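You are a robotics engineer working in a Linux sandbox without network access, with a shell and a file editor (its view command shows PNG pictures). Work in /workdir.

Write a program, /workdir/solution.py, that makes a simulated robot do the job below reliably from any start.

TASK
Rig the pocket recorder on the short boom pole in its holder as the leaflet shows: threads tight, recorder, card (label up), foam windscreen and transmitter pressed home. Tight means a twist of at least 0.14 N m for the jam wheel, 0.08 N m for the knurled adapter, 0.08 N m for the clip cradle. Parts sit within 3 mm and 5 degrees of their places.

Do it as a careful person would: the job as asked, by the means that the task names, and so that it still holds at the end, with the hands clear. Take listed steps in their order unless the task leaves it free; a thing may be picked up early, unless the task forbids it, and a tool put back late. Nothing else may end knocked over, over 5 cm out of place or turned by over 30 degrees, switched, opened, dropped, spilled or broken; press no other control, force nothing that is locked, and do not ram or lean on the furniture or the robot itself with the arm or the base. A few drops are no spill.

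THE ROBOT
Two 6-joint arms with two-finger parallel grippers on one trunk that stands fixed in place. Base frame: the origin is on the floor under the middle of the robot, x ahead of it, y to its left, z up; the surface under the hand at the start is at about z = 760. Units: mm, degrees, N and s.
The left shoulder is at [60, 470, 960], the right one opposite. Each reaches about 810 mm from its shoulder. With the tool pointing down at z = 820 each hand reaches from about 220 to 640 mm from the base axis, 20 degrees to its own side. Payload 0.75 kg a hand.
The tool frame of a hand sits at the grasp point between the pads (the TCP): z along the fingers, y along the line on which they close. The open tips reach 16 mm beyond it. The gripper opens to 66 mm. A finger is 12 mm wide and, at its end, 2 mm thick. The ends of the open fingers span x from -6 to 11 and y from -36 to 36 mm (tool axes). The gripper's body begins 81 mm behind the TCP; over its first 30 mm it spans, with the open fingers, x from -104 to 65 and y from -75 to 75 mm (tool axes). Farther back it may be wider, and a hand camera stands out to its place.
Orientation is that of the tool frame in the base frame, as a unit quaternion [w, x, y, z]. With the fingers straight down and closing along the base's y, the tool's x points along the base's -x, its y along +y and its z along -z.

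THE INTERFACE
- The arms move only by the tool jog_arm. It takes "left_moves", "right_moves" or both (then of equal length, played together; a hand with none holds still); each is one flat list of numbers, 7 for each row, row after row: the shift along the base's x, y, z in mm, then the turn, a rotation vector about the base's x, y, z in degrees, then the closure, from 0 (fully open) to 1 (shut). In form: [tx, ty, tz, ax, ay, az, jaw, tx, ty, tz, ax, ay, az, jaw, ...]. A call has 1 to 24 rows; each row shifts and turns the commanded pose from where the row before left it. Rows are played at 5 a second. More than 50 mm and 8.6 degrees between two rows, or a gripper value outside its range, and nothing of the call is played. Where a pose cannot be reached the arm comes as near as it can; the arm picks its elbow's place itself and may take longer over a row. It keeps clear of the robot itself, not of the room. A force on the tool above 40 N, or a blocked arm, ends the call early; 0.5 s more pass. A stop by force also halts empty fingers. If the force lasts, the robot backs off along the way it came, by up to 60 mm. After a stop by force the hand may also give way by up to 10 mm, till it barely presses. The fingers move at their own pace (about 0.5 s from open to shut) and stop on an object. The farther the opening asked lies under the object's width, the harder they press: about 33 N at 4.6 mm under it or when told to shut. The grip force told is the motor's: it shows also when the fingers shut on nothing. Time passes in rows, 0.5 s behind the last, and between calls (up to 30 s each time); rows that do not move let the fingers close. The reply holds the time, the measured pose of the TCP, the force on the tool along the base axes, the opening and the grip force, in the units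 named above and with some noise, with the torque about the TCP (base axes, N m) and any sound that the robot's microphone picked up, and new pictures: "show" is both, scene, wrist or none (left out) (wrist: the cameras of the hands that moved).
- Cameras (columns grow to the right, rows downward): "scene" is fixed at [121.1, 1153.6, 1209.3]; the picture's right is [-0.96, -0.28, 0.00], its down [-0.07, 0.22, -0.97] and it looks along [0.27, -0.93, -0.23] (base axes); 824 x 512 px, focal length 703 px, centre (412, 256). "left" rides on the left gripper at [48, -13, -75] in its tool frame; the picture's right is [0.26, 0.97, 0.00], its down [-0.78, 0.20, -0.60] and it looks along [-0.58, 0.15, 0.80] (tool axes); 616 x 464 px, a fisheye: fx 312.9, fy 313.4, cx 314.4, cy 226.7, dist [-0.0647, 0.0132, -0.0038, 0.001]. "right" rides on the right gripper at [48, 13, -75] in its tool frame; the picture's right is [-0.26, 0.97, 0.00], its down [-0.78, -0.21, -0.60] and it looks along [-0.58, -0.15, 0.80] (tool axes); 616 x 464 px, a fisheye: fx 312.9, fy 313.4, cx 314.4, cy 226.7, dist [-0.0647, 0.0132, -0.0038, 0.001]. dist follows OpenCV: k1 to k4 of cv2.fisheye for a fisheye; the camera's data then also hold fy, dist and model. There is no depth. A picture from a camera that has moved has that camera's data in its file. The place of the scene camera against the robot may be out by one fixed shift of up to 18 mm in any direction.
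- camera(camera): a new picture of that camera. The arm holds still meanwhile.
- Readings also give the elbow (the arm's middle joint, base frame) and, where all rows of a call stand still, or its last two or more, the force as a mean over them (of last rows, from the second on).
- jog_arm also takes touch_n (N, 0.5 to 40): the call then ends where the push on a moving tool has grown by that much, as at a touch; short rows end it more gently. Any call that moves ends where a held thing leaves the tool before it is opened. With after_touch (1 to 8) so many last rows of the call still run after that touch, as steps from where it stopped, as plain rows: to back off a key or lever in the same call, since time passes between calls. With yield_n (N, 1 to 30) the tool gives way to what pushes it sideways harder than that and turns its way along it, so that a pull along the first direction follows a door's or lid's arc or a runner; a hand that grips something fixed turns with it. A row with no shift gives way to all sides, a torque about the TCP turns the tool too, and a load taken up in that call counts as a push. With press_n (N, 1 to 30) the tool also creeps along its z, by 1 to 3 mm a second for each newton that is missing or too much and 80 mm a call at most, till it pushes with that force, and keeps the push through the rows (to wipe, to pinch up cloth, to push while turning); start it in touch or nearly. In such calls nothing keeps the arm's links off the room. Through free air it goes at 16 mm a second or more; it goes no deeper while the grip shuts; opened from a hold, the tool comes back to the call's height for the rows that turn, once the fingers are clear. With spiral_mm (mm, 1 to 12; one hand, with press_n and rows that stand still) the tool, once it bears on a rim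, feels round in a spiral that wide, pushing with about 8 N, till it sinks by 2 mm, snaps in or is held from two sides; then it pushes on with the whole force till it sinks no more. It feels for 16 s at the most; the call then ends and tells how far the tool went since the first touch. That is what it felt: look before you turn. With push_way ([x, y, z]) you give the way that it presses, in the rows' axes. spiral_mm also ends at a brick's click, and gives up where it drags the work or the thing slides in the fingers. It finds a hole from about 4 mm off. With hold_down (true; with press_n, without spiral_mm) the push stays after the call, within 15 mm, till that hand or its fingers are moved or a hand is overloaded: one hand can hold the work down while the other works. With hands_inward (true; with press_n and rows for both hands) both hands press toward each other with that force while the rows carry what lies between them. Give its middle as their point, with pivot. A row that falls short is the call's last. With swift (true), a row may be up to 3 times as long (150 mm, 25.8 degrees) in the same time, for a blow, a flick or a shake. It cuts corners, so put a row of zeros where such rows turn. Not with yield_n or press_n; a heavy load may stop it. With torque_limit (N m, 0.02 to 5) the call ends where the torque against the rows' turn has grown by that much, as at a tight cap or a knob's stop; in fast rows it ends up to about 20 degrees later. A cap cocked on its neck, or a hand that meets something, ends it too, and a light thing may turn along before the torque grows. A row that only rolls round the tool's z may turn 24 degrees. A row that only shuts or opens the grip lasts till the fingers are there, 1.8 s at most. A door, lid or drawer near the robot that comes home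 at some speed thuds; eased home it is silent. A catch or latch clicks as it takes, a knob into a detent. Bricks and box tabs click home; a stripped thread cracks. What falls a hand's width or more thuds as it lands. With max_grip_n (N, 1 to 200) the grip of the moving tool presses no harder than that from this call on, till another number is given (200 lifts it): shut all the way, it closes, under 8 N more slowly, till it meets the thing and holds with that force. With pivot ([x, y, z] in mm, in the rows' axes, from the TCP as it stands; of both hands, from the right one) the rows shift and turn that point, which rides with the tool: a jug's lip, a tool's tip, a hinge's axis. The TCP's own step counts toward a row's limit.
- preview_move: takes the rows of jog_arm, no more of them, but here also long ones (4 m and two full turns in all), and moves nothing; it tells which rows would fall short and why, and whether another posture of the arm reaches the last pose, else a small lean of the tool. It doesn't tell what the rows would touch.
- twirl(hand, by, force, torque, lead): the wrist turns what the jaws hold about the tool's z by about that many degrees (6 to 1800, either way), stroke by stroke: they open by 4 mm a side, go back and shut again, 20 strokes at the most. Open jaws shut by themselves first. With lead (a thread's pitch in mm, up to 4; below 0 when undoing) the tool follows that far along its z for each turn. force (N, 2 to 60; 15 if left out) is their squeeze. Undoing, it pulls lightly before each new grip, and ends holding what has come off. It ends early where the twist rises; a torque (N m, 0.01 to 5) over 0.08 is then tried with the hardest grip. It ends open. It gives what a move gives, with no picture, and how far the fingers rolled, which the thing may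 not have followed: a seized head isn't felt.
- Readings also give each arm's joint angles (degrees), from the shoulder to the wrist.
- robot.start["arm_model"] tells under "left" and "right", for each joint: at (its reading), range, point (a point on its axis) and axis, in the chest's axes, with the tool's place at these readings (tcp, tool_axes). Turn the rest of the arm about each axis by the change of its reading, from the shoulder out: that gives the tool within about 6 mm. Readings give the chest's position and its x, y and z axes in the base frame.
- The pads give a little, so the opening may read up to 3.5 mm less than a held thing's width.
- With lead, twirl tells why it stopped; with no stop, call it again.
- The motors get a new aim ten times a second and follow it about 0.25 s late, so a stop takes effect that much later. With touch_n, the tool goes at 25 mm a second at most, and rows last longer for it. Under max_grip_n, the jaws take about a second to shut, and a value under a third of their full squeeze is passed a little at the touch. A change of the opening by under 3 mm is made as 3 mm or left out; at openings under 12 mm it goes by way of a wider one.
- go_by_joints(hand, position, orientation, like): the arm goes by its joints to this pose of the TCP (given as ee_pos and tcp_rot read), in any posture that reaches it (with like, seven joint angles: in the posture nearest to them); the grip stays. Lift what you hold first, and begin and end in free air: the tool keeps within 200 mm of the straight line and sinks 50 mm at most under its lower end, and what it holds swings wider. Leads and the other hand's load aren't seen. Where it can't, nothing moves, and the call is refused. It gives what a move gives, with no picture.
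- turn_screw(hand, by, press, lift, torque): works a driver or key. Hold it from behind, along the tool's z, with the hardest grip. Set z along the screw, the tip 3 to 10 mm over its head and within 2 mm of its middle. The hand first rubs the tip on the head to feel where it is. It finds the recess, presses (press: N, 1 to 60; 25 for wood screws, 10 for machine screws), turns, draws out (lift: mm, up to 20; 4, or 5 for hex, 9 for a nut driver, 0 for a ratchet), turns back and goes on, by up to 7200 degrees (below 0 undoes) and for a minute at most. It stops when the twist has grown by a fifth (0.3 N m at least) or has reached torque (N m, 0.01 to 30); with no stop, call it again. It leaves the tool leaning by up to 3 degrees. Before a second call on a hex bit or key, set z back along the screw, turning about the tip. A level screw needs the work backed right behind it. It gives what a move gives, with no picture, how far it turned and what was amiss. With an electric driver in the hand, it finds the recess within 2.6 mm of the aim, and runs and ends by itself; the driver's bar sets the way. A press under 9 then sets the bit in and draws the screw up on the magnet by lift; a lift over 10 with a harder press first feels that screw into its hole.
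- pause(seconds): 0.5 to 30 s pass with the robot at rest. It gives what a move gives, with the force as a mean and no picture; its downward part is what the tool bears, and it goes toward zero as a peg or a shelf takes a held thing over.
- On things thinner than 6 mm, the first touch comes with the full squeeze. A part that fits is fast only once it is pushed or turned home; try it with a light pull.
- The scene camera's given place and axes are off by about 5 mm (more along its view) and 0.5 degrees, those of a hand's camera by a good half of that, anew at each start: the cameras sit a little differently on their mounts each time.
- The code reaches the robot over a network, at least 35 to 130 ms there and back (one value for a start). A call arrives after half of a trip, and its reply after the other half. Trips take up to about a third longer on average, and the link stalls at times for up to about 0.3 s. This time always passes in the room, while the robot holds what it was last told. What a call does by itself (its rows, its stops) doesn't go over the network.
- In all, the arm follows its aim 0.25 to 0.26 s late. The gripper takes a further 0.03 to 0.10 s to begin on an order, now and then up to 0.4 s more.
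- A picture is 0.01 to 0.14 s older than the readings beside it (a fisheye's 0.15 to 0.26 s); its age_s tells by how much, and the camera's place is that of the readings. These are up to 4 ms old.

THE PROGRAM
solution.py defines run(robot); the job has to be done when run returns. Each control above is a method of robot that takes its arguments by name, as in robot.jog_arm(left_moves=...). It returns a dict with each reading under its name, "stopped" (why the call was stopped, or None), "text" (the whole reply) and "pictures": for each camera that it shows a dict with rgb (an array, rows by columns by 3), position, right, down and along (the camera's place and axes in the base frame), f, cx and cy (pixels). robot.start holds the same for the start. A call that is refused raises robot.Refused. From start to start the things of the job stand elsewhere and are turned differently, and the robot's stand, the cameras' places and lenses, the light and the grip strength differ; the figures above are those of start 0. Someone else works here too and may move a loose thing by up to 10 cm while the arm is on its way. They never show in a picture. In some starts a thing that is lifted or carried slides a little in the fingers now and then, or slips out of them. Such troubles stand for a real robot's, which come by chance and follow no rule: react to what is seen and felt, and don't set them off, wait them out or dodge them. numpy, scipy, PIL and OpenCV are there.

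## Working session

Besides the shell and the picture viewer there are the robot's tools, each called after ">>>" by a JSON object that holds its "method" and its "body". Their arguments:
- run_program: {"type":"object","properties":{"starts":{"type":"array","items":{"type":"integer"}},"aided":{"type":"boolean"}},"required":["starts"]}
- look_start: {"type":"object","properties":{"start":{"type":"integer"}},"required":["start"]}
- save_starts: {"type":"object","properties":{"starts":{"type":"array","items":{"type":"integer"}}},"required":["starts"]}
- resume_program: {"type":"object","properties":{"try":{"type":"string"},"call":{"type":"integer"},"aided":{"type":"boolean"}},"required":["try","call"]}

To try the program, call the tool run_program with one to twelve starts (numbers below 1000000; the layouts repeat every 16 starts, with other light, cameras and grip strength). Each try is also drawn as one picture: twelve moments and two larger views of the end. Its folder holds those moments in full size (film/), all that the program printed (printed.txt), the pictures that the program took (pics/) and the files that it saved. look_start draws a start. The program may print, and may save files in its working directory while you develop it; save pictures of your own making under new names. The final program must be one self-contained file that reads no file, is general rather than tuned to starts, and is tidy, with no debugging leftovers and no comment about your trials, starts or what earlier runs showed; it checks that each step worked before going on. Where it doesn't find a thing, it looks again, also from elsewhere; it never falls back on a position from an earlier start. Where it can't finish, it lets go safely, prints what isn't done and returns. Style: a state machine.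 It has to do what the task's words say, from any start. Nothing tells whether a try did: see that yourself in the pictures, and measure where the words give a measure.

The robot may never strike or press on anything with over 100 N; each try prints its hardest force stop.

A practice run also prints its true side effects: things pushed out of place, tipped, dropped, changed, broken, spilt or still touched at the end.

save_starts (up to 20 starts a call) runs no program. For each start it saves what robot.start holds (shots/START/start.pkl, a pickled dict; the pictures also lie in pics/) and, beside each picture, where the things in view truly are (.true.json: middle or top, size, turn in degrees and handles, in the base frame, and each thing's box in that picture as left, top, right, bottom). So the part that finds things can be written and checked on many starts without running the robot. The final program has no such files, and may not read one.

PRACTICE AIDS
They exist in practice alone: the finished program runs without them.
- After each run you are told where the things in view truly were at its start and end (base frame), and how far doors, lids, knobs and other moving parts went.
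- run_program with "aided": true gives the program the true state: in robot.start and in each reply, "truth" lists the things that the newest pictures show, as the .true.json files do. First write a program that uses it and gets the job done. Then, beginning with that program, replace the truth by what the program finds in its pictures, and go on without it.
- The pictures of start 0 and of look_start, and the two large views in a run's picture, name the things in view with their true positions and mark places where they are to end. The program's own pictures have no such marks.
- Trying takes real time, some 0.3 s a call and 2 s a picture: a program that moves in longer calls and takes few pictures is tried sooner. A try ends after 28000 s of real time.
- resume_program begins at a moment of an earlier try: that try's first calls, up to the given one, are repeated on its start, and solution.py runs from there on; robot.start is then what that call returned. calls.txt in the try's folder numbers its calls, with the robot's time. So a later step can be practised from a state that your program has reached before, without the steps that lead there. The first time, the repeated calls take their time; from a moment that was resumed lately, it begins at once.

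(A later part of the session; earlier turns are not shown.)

```bash
cd /workdir; ls; ls dev src; wc -l src/*.py; cat src/10_geometry.py src/40_shapes.py
```

```text
dev
pics
runs
shots
solution.py
src
start0
dev:
arm0.py
base.py
build.py
e1.py
e10.py
e2.py
e3.py
e4.py
e5.py
e6.py
e7.py
e8.py
e9.py
ed.py
grid0.py
grid1.py
grid2.py
lib.py
loc004.pkl
rec.py
shapefit.py
t1.py
t10.py
t11.py
t12.py
t13.py
t2.py
t3.py
t4.py
t5.py
t6.py
t7.py
t8.py
t9.py
tools.py
x.py

src:
10_geometry.py
20_board.py
30_calibration.py
40_shapes.py
45_fitting.py
48_finding.py
50_room.py
55_hand.py
60_bench.py
70_handling.py
80_rigging.py
  184 src/10_geometry.py
  239 src/20_board.py
   99 src/30_calibration.py
  126 src/40_shapes.py
  158 src/45_fitting.py
  143 src/48_finding.py
   58 src/50_room.py
  179 src/55_hand.py
  172 src/60_bench.py
  205 src/70_handling.py
   23 src/80_rigging.py
 1586 total
"""Rig the pocket recorder on the short boom pole.

All planning is done in the frame of the work board (origin in the middle of its top, x away from the robot, z up).
The board's printed grid tells where a hand camera truly is; parts are found by fitting their outlines.
Units are mm, degrees, N and s.
"""
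import math

import cv2
import numpy as np
from scipy.spatial import ConvexHull, cKDTree
from scipy.spatial.transform import Rotation

# ----------------------------------------------------------------------------------------------------------------------
# Geometry
# ----------------------------------------------------------------------------------------------------------------------
EX, EY, EZ = np.eye(3)


class Trouble(Exception):
    """A step did not work; it may be tried again."""


def norm(v):
    return np.linalg.norm(v, axis=-1)


def unit(v):
    v = np.asarray(v, float)
    return v / (norm(v)[..., None] + 1e-12)


def wrap(degrees):
    return (np.asarray(degrees) + 180.0) % 360.0 - 180.0


def turn(vector):
    """Rotation matrix of a rotation vector in degrees."""
    return cv2.Rodrigues(np.radians(np.asarray(vector, float)))[0]


def turn_of(matrix):
    """Rotation vector in degrees of a rotation matrix."""
    return np.degrees(Rotation.from_matrix(matrix).as_rotvec())


def about(axis, degrees):
    """Rotation matrices about coordinate axis 0, 1 or 2, for one angle or an array of angles."""
    angle = np.radians(np.asarray(degrees, float))
    i, j = (axis + 1) % 3, (axis + 2) % 3
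    out = np.zeros(angle.shape + (3, 3))
    out[..., axis, axis] = 1.0
    out[..., i, i] = out[..., j, j] = np.cos(angle)
    out[..., j, i] = np.sin(angle)
    out[..., i, j] = -np.sin(angle)
    return out


def pose(position=(0.0, 0.0, 0.0), rotation=None):
    """Homogeneous matrices from positions and rotations."""
    position = np.asarray(position, float)
    rotation = np.eye(3) if rotation is None else np.asarray(rotation, float)
    out = np.zeros(np.broadcast_shapes(position.shape[:-1], rotation.shape[:-2]) + (4, 4))
    out[..., :3, :3] = rotation
    out[..., :3, 3] = position
    out[..., 3, 3] = 1.0
    return out


def inverse(frame):
    back = np.swapaxes(frame[..., :3, :3], -1, -2)
    return pose(-(back @ frame[..., :3, 3:])[..., 0], back)


def apply(frame, points):
    return np.asarray(points, float) @ np.swapaxes(frame[..., :3, :3], -1, -2) + (
        frame[:3, 3] if frame.ndim == 2 else frame[..., None, :3, 3])


def shifted(frame, shift):
    return pose(shift) @ frame


def nudged(frame, step):
    """A frame moved by six numbers (shift and rotation vector) given in its own axes."""
    return frame @ pose(step[:3], turn(step[3:]))


def step_to(frame, other):
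    """The six numbers that nudge one frame into another."""
    local = inverse(frame) @ other
    return np.r_[local[:3, 3], turn_of(local[:3, :3])]


def swung(frame, centre, vector):
    """A frame turned about a point by a rotation vector."""
    return pose(centre, turn(vector)) @ pose(-np.asarray(centre, float)) @ frame


def flat(x, y, z, yaw):
    return pose((x, y, z), about(2, yaw))


def yaw_of(frame):
    return math.degrees(math.atan2(frame[1, 0], frame[0, 0]))


def tilt_of(frame):
    return math.degrees(math.acos(np.clip(frame[2, 2], -1.0, 1.0)))


def between(first, second, share):
    step = step_to(first, second)
    return nudged(first, step * share)


def jacobian(function, x, delta=0.01):
    value = function(x)
    return value, np.stack([(function(x + delta * e) - value) / delta for e in np.eye(len(x))], axis=-1)


class Kinematics:
    """Closed-form model of one arm. Both arms use the joint signs of an arm whose roll axes point outward."""
    JOINTS = [0, 1, 3, 4, 5, 6]

    def __init__(self, model, chest):
        at = np.array(model["at"])[self.JOINTS]
        points = np.array(model["point"])[self.JOINTS] + np.array(chest)
        axes = np.array(model["axis"])[self.JOINTS]
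        self.sign = np.ones(6)
        self.sign[0] = np.sign(axes[0, 2])
        self.sign[3] = np.sign(axes[3] @ (points[4] - points[2]))
        self.sign[5] = np.sign(axes[5] @ np.array(model["tool_axes"][2]))
        self.limits = np.sort(np.array(model["range"])[self.JOINTS] * self.sign[:, None], axis=1)
        self.shoulder = points[1]
        upper = points[2] - points[1]
        self.upper, self.fore = norm(upper), norm(points[4] - points[2])
        self.tool = norm(np.array(model["tcp"]) + np.array(chest) - points[4])
        heading = math.radians(at[0] * self.sign[0])
        ahead = upper[0] * math.cos(heading) + upper[1] * math.sin(heading)
        self.crank = math.degrees(math.atan2(ahead, upper[2])) - at[1]

    def elbow_and_wrist(self, q):
        waist = about(2, q[..., 0])
        elbow = self.shoulder + self.upper * (waist @ about(1, q[..., 1] + self.crank))[..., 2]
        forearm = waist @ about(1, q[..., 1] + q[..., 2])
        return elbow, elbow + self.fore * forearm[..., 2], forearm

    def forward(self, q):
        _, wrist, forearm = self.elbow_and_wrist(q)
        rotation = forearm @ about(2, q[..., 3]) @ about(1, q[..., 4]) @ about(2, q[..., 5])
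        return pose(wrist + self.tool * rotation[..., 2], rotation)

    def backward(self, frame):
        """Joint angles for tool frames, always with the wrist bent the same way. Beyond reach the arm is stretched."""
        rotation = frame[..., :3, :3]
        reach = frame[..., :3, 3] - self.tool * rotation[..., 2] - self.shoulder
        cosine = (norm(reach) ** 2 - self.upper ** 2 - self.fore ** 2) / (2 * self.upper * self.fore)
        bend = np.arccos(np.clip(cosine, -1.0, 1.0))
        waist = np.degrees(np.arctan2(reach[..., 1], reach[..., 0]))
        lift = np.degrees(np.arctan2(norm(reach[..., :2]), reach[..., 2])
                          - np.arctan2(self.fore * np.sin(bend), self.upper + self.fore * np.cos(bend))) - self.crank
        elbow = np.degrees(bend) + self.crank
        rest = np.swapaxes(about(2, waist) @ about(1, lift + elbow), -1, -2) @ rotation
        roll = np.degrees(np.arctan2(rest[..., 1, 2], rest[..., 0, 2]))
        pitch = np.degrees(np.arccos(np.clip(rest[..., 2, 2], -1.0, 1.0)))
        spin = np.degrees(np.arctan2(rest[..., 2, 1], -rest[..., 2, 0]))
        return np.stack([waist, lift, elbow, roll, pitch, spin], axis=-1)

    def slack(self, q):
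        """Degrees to the nearest joint limit; elbow and wrist count from bends that still steer well."""
        margin = np.minimum(q - self.limits[:, 0], self.limits[:, 1] - q).min(axis=-1)
        return np.minimum(margin, np.minimum(q[..., 2] - self.crank - 16.0, q[..., 4] - 10.0))

    def read(self, reply, side):
        """Joint angles from all the rounded readings of a reply."""
        coarse = np.array(reply[side + "_joint angles"])[self.JOINTS] * self.sign
        w, x, y, z = reply[side + "_tcp_rot"]
        told = pose(reply[side + "_ee_pos"], Rotation.from_quat([x, y, z, w]).as_matrix())
        weight = np.array([10.0, 10.0, 10.0, 15.0, 15.0, 15.0])
        error, slope = jacobian(lambda q: step_to(told, self.forward(q)) * weight, coarse)
        return coarse - np.linalg.solve(slope.T @ slope + 20.0 ** 2 * np.eye(6), slope.T @ error)


# ----------------------------------------------------------------------------------------------------------------------
# Shapes of the parts, as convex pieces and flat marks
# ----------------------------------------------------------------------------------------------------------------------
def corners(x, y, z):
    return np.array([(a, b, c) for a in x for b in y for c in z], float)


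def rounded(x, y, z, radius):
    """Points on a box with rounded edges."""
    ways = unit(corners((0, 1, 2.4), (0, 1, 2.4), (0, 1, 2.4))[1:])
    low, high = np.array([x, y, z], float).T
    signs = corners((-1, 1), (-1, 1), (-1, 1))
    centres = (low + high) / 2 + signs * ((high - low) / 2 - radius)
    return np.unique((centres[:, None] + radius * signs[:, None] * ways).reshape(-1, 3).round(3), axis=0)


def ring(radius, centre, axis=2, count=32):
    angle = np.linspace(0, 2 * np.pi, count, endpoint=False)
    circle = np.stack([np.cos(angle), np.sin(angle), 0 * angle], axis=1)
    return radius * np.roll(circle, (axis + 1) % 3, axis=1) + centre


def lathe(*profile):
    """Points of a body of revolution about z, from (radius, height) pairs."""
    return np.vstack([ring(radius, (0, 0, height)) for radius, height in profile])


class Piece:
    """A convex solid, or with `facing` a flat mark that shows from one side. `tint` names its colour, if it has one."""

    def __init__(self, points, tint, facing=None):
        self.points, self.tint, self.facing = np.asarray(points, float), tint, facing
        self.centre = self.points.mean(axis=0)
        if facing is None:
            hull = ConvexHull(self.points)
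            self.points = self.points[hull.vertices]
            self.planes = np.unique(hull.equations.round(4), axis=0)

    def outline(self, eye):
        """The corners of the outline as seen from a point, counter-clockwise."""
        view = unit(self.centre - eye)
        if self.facing is not None and view @ self.facing > -0.2:
            return self.points[:0]
        side = unit(np.cross(view, EX if abs(view[0]) < 0.8 else EY))
        local = (self.points - eye) @ np.column_stack([side, np.cross(view, side), view])
        spots = local[:, :2] / np.maximum(local[:, 2:], 1.0)
        return self.points[cv2.convexHull((1000 * spots).astype(np.float32), returnPoints=False)[:, 0]]

    def covers(self, eye, points, margin):
        """Which points lie within or behind this solid, grown by a margin."""
        start = self.planes[:, :3] @ eye + self.planes[:, 3] - margin
        rate = (points - eye) @ self.planes[:, :3].T
        with np.errstate(divide="ignore", invalid="ignore"):
            crossing = -start / rate
        enter = np.where(rate < 0, crossing, 0.0).max(axis=1)
        leave = np.where(rate > 0, crossing, 1.0).min(axis=1)
        return enter < np.minimum(leave, 1.0)


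def mirrored(points):
    points = np.array(points, float)
    return np.vstack([points, points * (-1, 1, 1)])


def slab(outline, low, high):
    return np.array([(x, y, z) for x, y in outline for z in (low, high)], float)


WHEEL_HEIGHT, ADAPTER_BODY, ADAPTER_HEIGHT = 9.2, 16.8, 23.6
STUD_SHOULDER, STUD_TOP = 85.7, 101.2
CRADLE_FLOOR = 19.5
SLOT = np.array([26.0, 23.5, 16.5])
JACK = np.array([0.0, -55.0, 17.9])

SHAPES = {
    # Origin on the board, below the stud.
    "stud": [Piece(lathe((4.8, STUD_SHOULDER), (4.8, STUD_TOP)), "any"),
             Piece(lathe((8.5, 56.4), (8.5, STUD_SHOULDER - 0.7), (7.8, STUD_SHOULDER)), "any"),
             Piece(ring(4.7, (0, 0, STUD_TOP)), "any", EZ),
             Piece(rounded((-10.5, 10.5), (-13.7, 13.7), (28.4, 56.4), 3.5), "dark")],
    "holder": [Piece(corners((-54.5, 54.5), (-54, 310), (0, 8)), "dark"),
               Piece(np.vstack([ring(16, (0, y, 42.5), axis=1) for y in (225, 375)]), "dark"),
               Piece(np.vstack([ring(12, (0, y, 42.5), axis=1) for y in (-13, 225)]), "dark"),
               Piece(lathe((8.5, 8), (8.5, STUD_TOP)), "any")],
    # Origin in the middle of the lower face.
    "wheel": [Piece(lathe((22.9, 0), (23.95, 1), (23.95, WHEEL_HEIGHT - 1), (22.9, WHEEL_HEIGHT)), "red"),
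              Piece(ring(4.9, (0, 0, WHEEL_HEIGHT)), "any", EZ), Piece(ring(4.9, (0, 0, 0)), "any", -EZ)],
    # Origin in the mouth of the bore, z toward the screw.
    "adapter": [Piece(lathe((8.5, 0), (9.1, 0.6), (9.1, ADAPTER_BODY - 0.6), (8.5, ADAPTER_BODY)), "brass"),
                Piece(lathe((3.0, ADAPTER_BODY), (3.0, ADAPTER_HEIGHT)), "steel"),
                Piece(ring(4.8, (0, 0, 0)), "dark", -EZ), Piece(ring(8.9, (0, 0, ADAPTER_BODY)), "brass", EZ)],
    # Origin in the mouth of the threaded boss, y toward the nose.
    "cradle": [Piece(mirrored(slab([(29.2, -49.6), (29.2, -16), (16.5, 42), (15.2, 44.3), (12.3, 45.5)],
                                   CRADLE_FLOOR - 3.5, CRADLE_FLOOR)), "dark"),
               Piece(corners((27.2, 29.2), (-49.6, -16), (CRADLE_FLOOR - 3.5, 38.5)), "dark"),
               Piece(corners((-27.2, -29.2), (-49.6, -16), (CRADLE_FLOOR - 3.5, 38.5)), "dark"),
               Piece(corners((-29.2, 29.2), (-49.6, -47.4), (CRADLE_FLOOR - 3.5, CRADLE_FLOOR + 4)), "dark"),
               Piece(lathe((10, 0), (10, CRADLE_FLOOR - 3)), "dark")],
    # Origin in the middle of the underside, y toward the microphones.
    "recorder": [Piece(rounded((-26, 26), (-55.1, 55.1), (0, 30.2), 3.9), "pale"),
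                 Piece(corners((-19.5, 19.5), (55, 59.5), (4, 26)), "dark"),
                 Piece(corners((-19, 19), (59.5, 80), (5, 25)), None),
                 Piece(corners((-20.9, 20.9), (13.6, 41.3), (30.4,)), "dark", EZ),
                 Piece(corners((-18.3, 18.3), (16.2, 38.8), (30.5,)), "bright", EZ),
                 Piece(ring(6.5, (0, -3.75, 30.5)), "red", EZ)]
    + [Piece(ring(4.1, (x, -21.85, 30.5)), "dark", EZ) for x in (-14.05, 0, 14.05)]
    + [Piece(ring(2.1, JACK - 0.2 * EY, axis=1), "dark", -EY)],
    # Origin in the middle of the leading edge, which goes in along -z; the label faces +y.
    "card": [Piece(corners((-12, 12), (-1.05, 1.05), (0, 32)), "brass")],
    # Origin in the middle of the mouth, which goes on along -z.
    "foam": [Piece(np.maximum(rounded((-29.2, 29.2), (-21.3, 21.3), (-3, 46.5), 12), (-99, -99, 0)), "pale"),
             Piece(corners((-20.5, 20.5), (-12, 12), (-0.1,)), "dark", -EZ)],
    # Origin at the tip of the plug, which goes in along -z.
    "transmitter": [Piece(rounded((-10, 10), (-8.1, 8.1), (13.8, 53.9), 2.3), "blue"),
                    Piece(lathe((0.8, 0), (1.6, 1.5), (1.6, 13.8)), "steel")],
}
# Seen end on, the adapter's knurled side mirrors what lies below and gives no edge to trust.
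HELD_SHAPES = dict(SHAPES, adapter=[Piece(SHAPES["adapter"][0].points, None)] + SHAPES["adapter"][1:])
FINGER = [np.array([(-0.8, 0, 14.8), (8.8, 0, 14.8), (-0.8, 1.8, 14.8), (8.8, 1.8, 14.8), (-27.2, 7.5, -57.6),
                    (21, 5, -37), (19.2, 25, -37), (-27.2, 26, -57.6)]),
          np.vstack([ring(8.3, (19.6, y, -49.8), axis=1, count=12) for y in (5.7, 26.5)]),
          corners((-27, 24), (6, 30), (-56, -81))]


def finger_pieces(gap):
    return [Piece((points + (0, gap / 2, 0)) * (1, side, 1), "dark") for points in FINGER for side in (-1, 1)]
```

```bash
cd /workdir; cat src/55_hand.py src/60_bench.py
```

```text
# ----------------------------------------------------------------------------------------------------------------------
# One arm with its gripper and camera
# ----------------------------------------------------------------------------------------------------------------------
OPEN = 66.0


def sag(q):
    """How far the command must lie from a posture to hold it against gravity."""
    upper, fore, _ = gravity_levers(q)
    none = np.zeros_like(upper)
    return np.stack([none, -0.95 * upper - 0.58 * fore, -0.55 * fore, none, none, none], axis=-1)


def row_between(first, second):
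    return np.r_[second[:3, 3] - first[:3, 3], turn_of(second[:3, :3] @ first[:3, :3].T)]


class Hand:
    """Friction gives each joint a dead band round its command; every move takes that band up ahead of the joint."""
    PLAY = np.array([0.25, 0.65, 0.52, 0.23, 0.12, 0.28])
    JUMPINESS = 0.2

    def __init__(self, robot, side, board):
        self.robot, self.side = robot, side
        self.kinematics = Kinematics(robot.start["arm_model"][side], robot.start["chest position"])
        self.calibration = Calibration(self.kinematics, side, board)
        self.read(robot.start)
        self.aim = self.q + sag(self.q)
        self.jaw = OPEN
        self.squeeze = 200.0
        self.gain = np.ones(3, np.float32)
        self.load, self.seat = None, np.eye(4)

    def read(self, reply):
        self.q = self.kinematics.read(reply, self.side)
        self.gap = reply[self.side + "_finger_gap"]
        self.pinch = reply[self.side + "_finger_force"]
        self.force = np.array(reply[self.side + "_ft_force"])
        self.moment = np.array(reply[self.side + "_moment"])
        self.stopped, self.text = reply.get("stopped"), reply.get("text", "")

    @property
    def tool(self):
        return self.calibration.tool(self.q)

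    def joints(self, frames):
        """Readings for tool frames near the present posture, with what the latest picture showed."""
        return self.calibration.joints(inverse(self.calibration.remainder(self.q)) @ frames)

    def send(self, aims, jaws, **options):
        """Play commanded postures, one to a row (more where a row would be too long). True if all were played."""
        steps, last = [], self.aim
        for aim, jaw in zip(aims, jaws):
            row = row_between(*self.kinematics.forward(np.array([last, aim])))
            count = int(max(norm(row[:3]) / 44.0, norm(row[3:]) / 8.0, np.abs(aim - last).max() / 14.0)) + 1
            steps += [(last + (aim - last) * (k + 1) / count, jaw) for k in range(count)]
            last = aim
        for first in range(0, len(steps), 24):
            part = steps[first:first + 24]
            postures = np.array([self.aim] + [aim for aim, _ in part])
            frames = self.kinematics.forward(postures)
            rows = [np.r_[row_between(a, b), np.clip(1.0 - jaw / OPEN, 0.0, 1.0)]
                    for a, b, (_, jaw) in zip(frames, frames[1:], part)]
            reply = self.robot.jog_arm(**{self.side + "_moves": [float(x) for x in np.ravel(rows)]}, **options)
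            self.read(reply)
            self.aim, self.jaw = part[-1]
            if self.stopped or "as far as the arm can" in self.text:
                self.aim = self.q.copy()
                return False
        self.reply = reply
        return True

    def follow(self, path, jaw=None, free=True, rest=0, **options):
        """Pass through postures, one to a row. In `free` air the outcome corrects what is known of the command."""
        jaw = self.jaw if jaw is None else jaw
        path = np.vstack([self.q, path])
        ways, anchor, way = [], self.q, np.zeros(6)
        for q in path[1:]:
            moving = np.abs(q - anchor) > 0.1
            way, anchor = np.where(moving, np.sign(q - anchor), way), np.where(moving, q, anchor)
            ways.append(way)
        aims = list(path[1:] + sag(path[1:]) + np.array(ways) * self.PLAY)
        aims = [self.q + sag(self.q) + 0.7 * ways[0] * self.PLAY] + aims + aims[-1:] * rest
        done = self.send(aims, [jaw] * len(aims), **options)
        if done and free:
            offset = self.aim - self.q - sag(self.q)
            went = way * (self.q - path[0]) > 0.15
            lash = np.where(went | (np.ptp(path, axis=0) > 2.0), way * self.PLAY, np.clip(offset, -self.PLAY, self.PLAY))
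            self.aim = self.aim + 0.7 * (lash - offset)
        return done

    def line(self, goal, step=10.0, angle=4.0):
        """Postures along the straight way of the tool to a frame."""
        start = self.tool
        change = step_to(start, goal)
        count = int(max(norm(change[:3]) / step, norm(change[3:]) / angle)) + 1
        return self.joints(np.array([nudged(start, change * (k + 1) / count) for k in range(count)]))

    def slide(self, goal, step=10.0, **options):
        path = self.line(goal, step)
        if self.kinematics.slack(path).min() < -8.0:
            raise Trouble("out of reach")
        return self.follow(path, **options)

    def miss(self, goal, point):
        return small_steps(self.tool @ pose(point), goal @ pose(point))

    def settle(self, goal, point=np.zeros(3), way=EZ, across=0.8, along=1.5, angle=1.5, tries=6):
        """Bring a point of the tool to its place within the tolerances across and along a way, by few joints."""
        metric = np.eye(6) / angle
        metric[:3, :3] = np.outer(way, way) / along + (np.eye(3) - np.outer(way, way)) / across
        for _ in range(tries):
            error = metric @ self.miss(goal, point)
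            if norm(error) < 1.2:
                return True
            here = self.tool @ pose(point)
            slope = metric @ jacobian(lambda q: small_steps(here, self.calibration.tool(q) @ pose(point)), self.q)[1]
            choices = []
            for used in corners((0, 1), (0, 1), (0, 1)):
                part = slope * np.r_[used, 1, 1, 1]
                step = np.linalg.solve(part.T @ part + 0.05 * np.eye(6), part.T @ error)
                choices.append((norm(error - part @ step) ** 2 + (norm(part.T[:3]) ** 2).sum() * self.JUMPINESS ** 2 / 2,
                                step))
            if not self.follow([self.q + min(choices, key=lambda choice: choice[0])[1]], rest=1):
                return False
        return norm(metric @ self.miss(goal, point)) < 2.0

    def wait(self, rows=1, **options):
        return self.send([self.aim] * rows, [self.jaw] * rows, **options)

    def grip(self, jaw, squeeze=200.0):
        """Work the fingers and wait until they stand."""
        self.jaw = jaw
        options = {} if squeeze == self.squeeze else {"max_grip_n": squeeze}
        self.squeeze = squeeze
        for _ in range(4):
            before = self.gap
            self.wait(2, **options)
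            pressing = jaw < self.gap and self.pinch > 0.7 * min(squeeze, 22.0)
            if pressing or abs(self.gap - jaw) < 1.5 or abs(self.gap - before) < 0.4:
                break

    def look(self, cells=0):
        """A picture with the camera's true pose: from the grid where it shows, else from the joints."""
        self.wait(2)
        picture = Picture(self.robot.camera(camera=self.side)["pictures"][self.side])
        picture.frame = self.tool @ self.calibration.mount
        picture.fingers = picture.hidden = paint(picture, finger_pieces(self.gap), self.tool, 14 if cells else 3)
        if self.load:
            picture.hidden = picture.hidden | paint(picture, SHAPES[self.load], self.tool @ self.seat, 8)
        green = is_green(picture.soft) & (picture.hidden == 0)
        if green.sum() > 8000:
            self.gain = (BOARD_GREEN / np.median(picture.soft[green], axis=0)).astype(np.float32)
        grid = GridFit(picture, picture.frame)
        if grid.solve(cells):
            doubt = 1.0 + 2.0 * (len(self.calibration.sightings) < 6)
            away = small_steps(picture.frame, grid.frame)
            if cells or (norm(away[:3]) < 5.0 * doubt and norm(away[3:]) < 1.5 * doubt):
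                self.calibration.add_sighting(self.q, grid.frame, grid.information)
                picture.frame, picture.located = self.tool @ self.calibration.mount, True
                if grid.support > 400:
                    picture.frame = grid.frame
        picture.soft = picture.soft * self.gain
        picture.hidden = picture.fingers
        picture.tool = picture.frame @ inverse(self.calibration.mount)
        return picture

    def find_fingers(self, picture):
        """Learn from the edges of the open fingers how the camera sits on the tool."""
        masked, picture.hidden = picture.hidden, np.zeros_like(picture.hidden)
        camera = inverse(self.calibration.mount)
        fingers = [Piece(apply(camera, piece.points), "dark") for piece in finger_pieces(self.gap)[:2]]
        fit = Fit([picture], fingers, picture.frame, loose(4.0, 0.5), (24, 16, 10, 6, 4, 3, 2, 2))
        picture.hidden = masked
        if fit.quality > 0.3:
            mount = inverse(fit.frame @ camera) @ picture.frame
            axes = np.kron(np.eye(2), mount[:3, :3])
            self.calibration.add_seat(mount, axes @ np.linalg.inv(fit.spread) @ axes.T)
        return fit
# ----------------------------------------------------------------------------------------------------------------------
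# Moving about over the board, and looking at it
# ----------------------------------------------------------------------------------------------------------------------
SIGHT = unit([-0.25, 0.0, 0.97])


def tool_turns(azimuth, lean, spin):
    """Tool orientations that point down, leaned toward an azimuth; without spin the camera is on the near side."""
    return about(2, azimuth) @ about(1, 180.0 - np.asarray(lean, float)) @ about(2, spin)


def spaced(waypoints, kinematics, step):
    """Postures along straight joint moves, no more than `step` mm apart at the tool."""
    path = []
    for first, second in zip(waypoints, waypoints[1:]):
        probe = kinematics.forward(first + np.linspace(0, 1, 9)[:, None] * (second - first))
        moves = small_steps(probe[:-1], probe[1:])
        length = 8 * max(norm(moves[:, :3]).max(), 5.6 * norm(moves[:, 3:]).max(), 0.45 * np.abs(second - first).max())
        count = int(length / step) + 1
        path += list(first + np.arange(1, count + 1)[:, None] / count * (second - first))


class Bench:
    """The board with what is known to lie on it, and the two hands. One hand works while the other is parked."""

    def __init__(self, robot):
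        self.board = find_board(robot.start)
        self.hands = {side: Hand(robot, side, self.board) for side in ("right", "left")}
        self.parts = {}
        self.fixtures = boxes_at(np.eye(4), [((-150, 150), (-450, 450), (0, 40)), ((20, 150), (-80, 420), (0, 105))])
        self.random = np.random.default_rng(0)
        self.out = {"right", "left"}

    def boxes(self, *without):
        boxes = surroundings(self.board) + self.fixtures
        for name, frame in self.parts.items():
            if name not in without:
                boxes = boxes + boxes_at(frame, BOUNDS[name])
        return boxes

    def balls(self, hand, jaw=None):
        balls = hand_balls(max(hand.gap, jaw or 0.0))
        return np.vstack([balls, load_balls(hand.load, hand.seat)]) if hand.load else balls

    def route(self, hand, goal, jaw=None):
        """Waypoints to a posture: straight if there is room, else the shortest detour overhead that is found."""
        calibration, balls, boxes = hand.calibration, self.balls(hand, jaw), self.boxes()
        ends = calibration.modelled(np.array([hand.q, goal]), calibration.terms)
        tight = room_for(ends, balls, boxes)

        def spare(waypoints):
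            frames = calibration.modelled(spaced(waypoints, hand.kinematics, 12.0), calibration.terms)
            away = norm(frames[:, None, :3, 3] - ends[:, :3, 3])
            return (room_for(frames, balls, boxes) - np.minimum(28.0, (0.8 * tight - 1.0 + 0.2 * away).min(axis=1))).min()

        def lifted(index, height):
            shift = height * np.r_[self.random.normal((-0.3, 0.0), 0.35), 1.0]
            q = calibration.joints(shifted(ends[index], shift))
            q[3::2] = np.clip(q[3::2], -170.0, 170.0)
            return q

        options = [[hand.q, goal]]
        for height in np.repeat((25.0, 50.0, 80.0, 120.0, 170.0), 4):
            first, second = lifted(0, height), lifted(1, height)
            options += [[hand.q, first, goal], [hand.q, second, goal], [hand.q, first, second, goal]]
        best = (-1e3, None)
        for waypoints in options:
            if len(waypoints) > 2 and (np.ptp(np.array(waypoints)[:, 3::2], axis=0)
                                       > np.abs(goal - hand.q)[3::2] + 90.0).any():
                continue
            if len(waypoints) == 2 or hand.kinematics.slack(np.array(waypoints[1:-1])).min() > -5.0:
                best = max(best, (spare(waypoints), waypoints), key=lambda option: option[0])
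                if best[0] >= 0.0:
                    break
        if best[0] < -8.0:
            raise Trouble("no free way")
        return best[1]

    def travel(self, hand, goal, jaw=None):
        """Go to a posture through free air, with the other hand out of the way."""
        for side in self.out - {hand.side}:
            self.park(self.hands[side])
        self.out = {hand.side}
        self.go(hand, goal, jaw)

    def go(self, hand, goal, jaw=None):
        path = spaced(self.route(hand, goal, jaw), hand.kinematics, 40.0)
        before = np.vstack([hand.q, path])[-2]
        if not hand.follow(np.vstack([path[:-1], before + np.array([[0.6], [0.9], [1.0]]) * (goal - before)]), jaw):
            raise Trouble("the %s arm was stopped: %s" % (hand.side, hand.stopped))

    def park(self, hand):
        outward = 1.0 if hand.side == "left" else -1.0
        self.go(hand, hand.kinematics.backward(pose((330.0, 560.0 * outward, 1030.0), tool_turns(0.0, 0.0, 0.0))))

    def viewpoint(self, hand, target, distance, elevation=60.0, unlike=(), toward=None, without=()):
        """A posture that shows a point between the fingers, seen from about that elevation or along `toward`."""
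        count = 1500
        turns = tool_turns(self.random.uniform(-180, 180, count), 85.0 * np.sqrt(self.random.uniform(0, 1, count)),
                           self.random.uniform(-180, 180, count))
        sights = turns @ SIGHT
        eyes = target - distance * sights
        frames = pose(eyes - turns @ hand.calibration.mount[:3, 3], turns)
        q = hand.calibration.joints(frames)
        if toward is None:
            cost = np.abs(np.degrees(np.arcsin(-sights[:, 2])) - elevation)
        else:
            cost = np.degrees(np.arccos(np.clip(sights @ unit(toward), -1.0, 1.0)))
        cost = cost + 0.08 * np.abs(q - hand.q).max(axis=1) + 0.04 * np.abs(q[:, 3::2]).max(axis=1)
        for eye in unlike:
            cost += np.maximum(0.0, 40.0 - np.degrees(np.arccos(np.clip(sights @ unit(target - eye), -1.0, 1.0))))
        good = np.flatnonzero((hand.kinematics.slack(q) > 4.0) & (q[:, 4] > 20.0))
        good = good[room_for(frames[good], self.balls(hand), self.boxes()) > 22.0]
        if not len(good):
            return None, 1e3
        lines = target - sights[good, None] * np.linspace(15.0, distance, 20)[:, None]
        cost[good] += 60.0 * (clearance(lines, 0.0, self.boxes(*without)) < 2.0)
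        best = good[np.argmin(cost[good])]
        return q[best], cost[best]

    def view(self, target, distance, hand=None, cells=0, **wishes):
        """A picture of a point, by the given hand or else by the one that is better placed."""
        choices = []
        for other in [hand] if hand else self.hands.values():
            q, cost = self.viewpoint(other, np.asarray(target, float), distance, **wishes)
            choices.append((cost + 15.0 * (other.side not in self.out), other, q))
        _, hand, q = min(choices, key=lambda choice: choice[0])
        if q is None:
            raise Trouble("no place to look from")
        self.travel(hand, q)
        return hand.look(cells)

    def anchor(self, hand):
        """Tie an arm to the board with a picture of the board's corner on its side."""
        end = 1.0 if hand.side == "left" else -1.0
        for x, y, distance in ((-60, 340, 270), (-90, 360, 240), (0, 330, 300), (-100, 300, 270), (40, 360, 250)):
            picture = self.view((x, y * end, 0.0), distance, hand, cells=4, elevation=80.0)
            if picture.located:
                hand.find_fingers(picture)
                return picture
        raise Trouble("the board's grid was not recognised")

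    def survey(self):
        """Pictures of the whole board from both hands."""
        pictures = []
        for side, end in (("left", 1.0), ("right", -1.0)):
            hand = self.hands[side]
            if not hand.calibration.sightings:
                pictures.append(self.anchor(hand))
            middle = np.clip(-self.board[1], -100.0, 100.0)
            for x, share in ((30, 0.0), (-50, 0.25), (0, 0.5), (-50, 0.75), (10, 1.0)):
                y = 370.0 * end + share * (middle - 370.0 * end)
                pictures.append(self.view((x, y, 0.0), 260.0, hand, elevation=68.0,
                                          unlike=[picture.frame[:3, 3] for picture in pictures[-1:]]))
                if pictures[-1].located and len(hand.calibration.seats) < 4:
                    hand.find_fingers(pictures[-1])
        return [picture for picture in pictures if picture.located]

    def covers(self, *without):
        return [(SHAPES[name], frame) for name, frame in self.parts.items() if name not in without]

    def take_stock(self):
        """Find the holder, the parts and the wooden blocks."""
        self.pictures = self.survey()
        self.parts["holder"] = find_holder(self.pictures).frame
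        self.parts["stud"] = flat(*self.parts["holder"][:2, 3], 0.0, 0.0)
        for name in ("wheel", "transmitter", "cradle", "recorder", "foam", "adapter", "card"):
            fit = search(name, self.pictures, self.covers())
            if fit and fit.merit > 0.3:
                self.parts[name] = fit.frame
        self.fixtures = find_blocks(self.pictures, self.covers())
```

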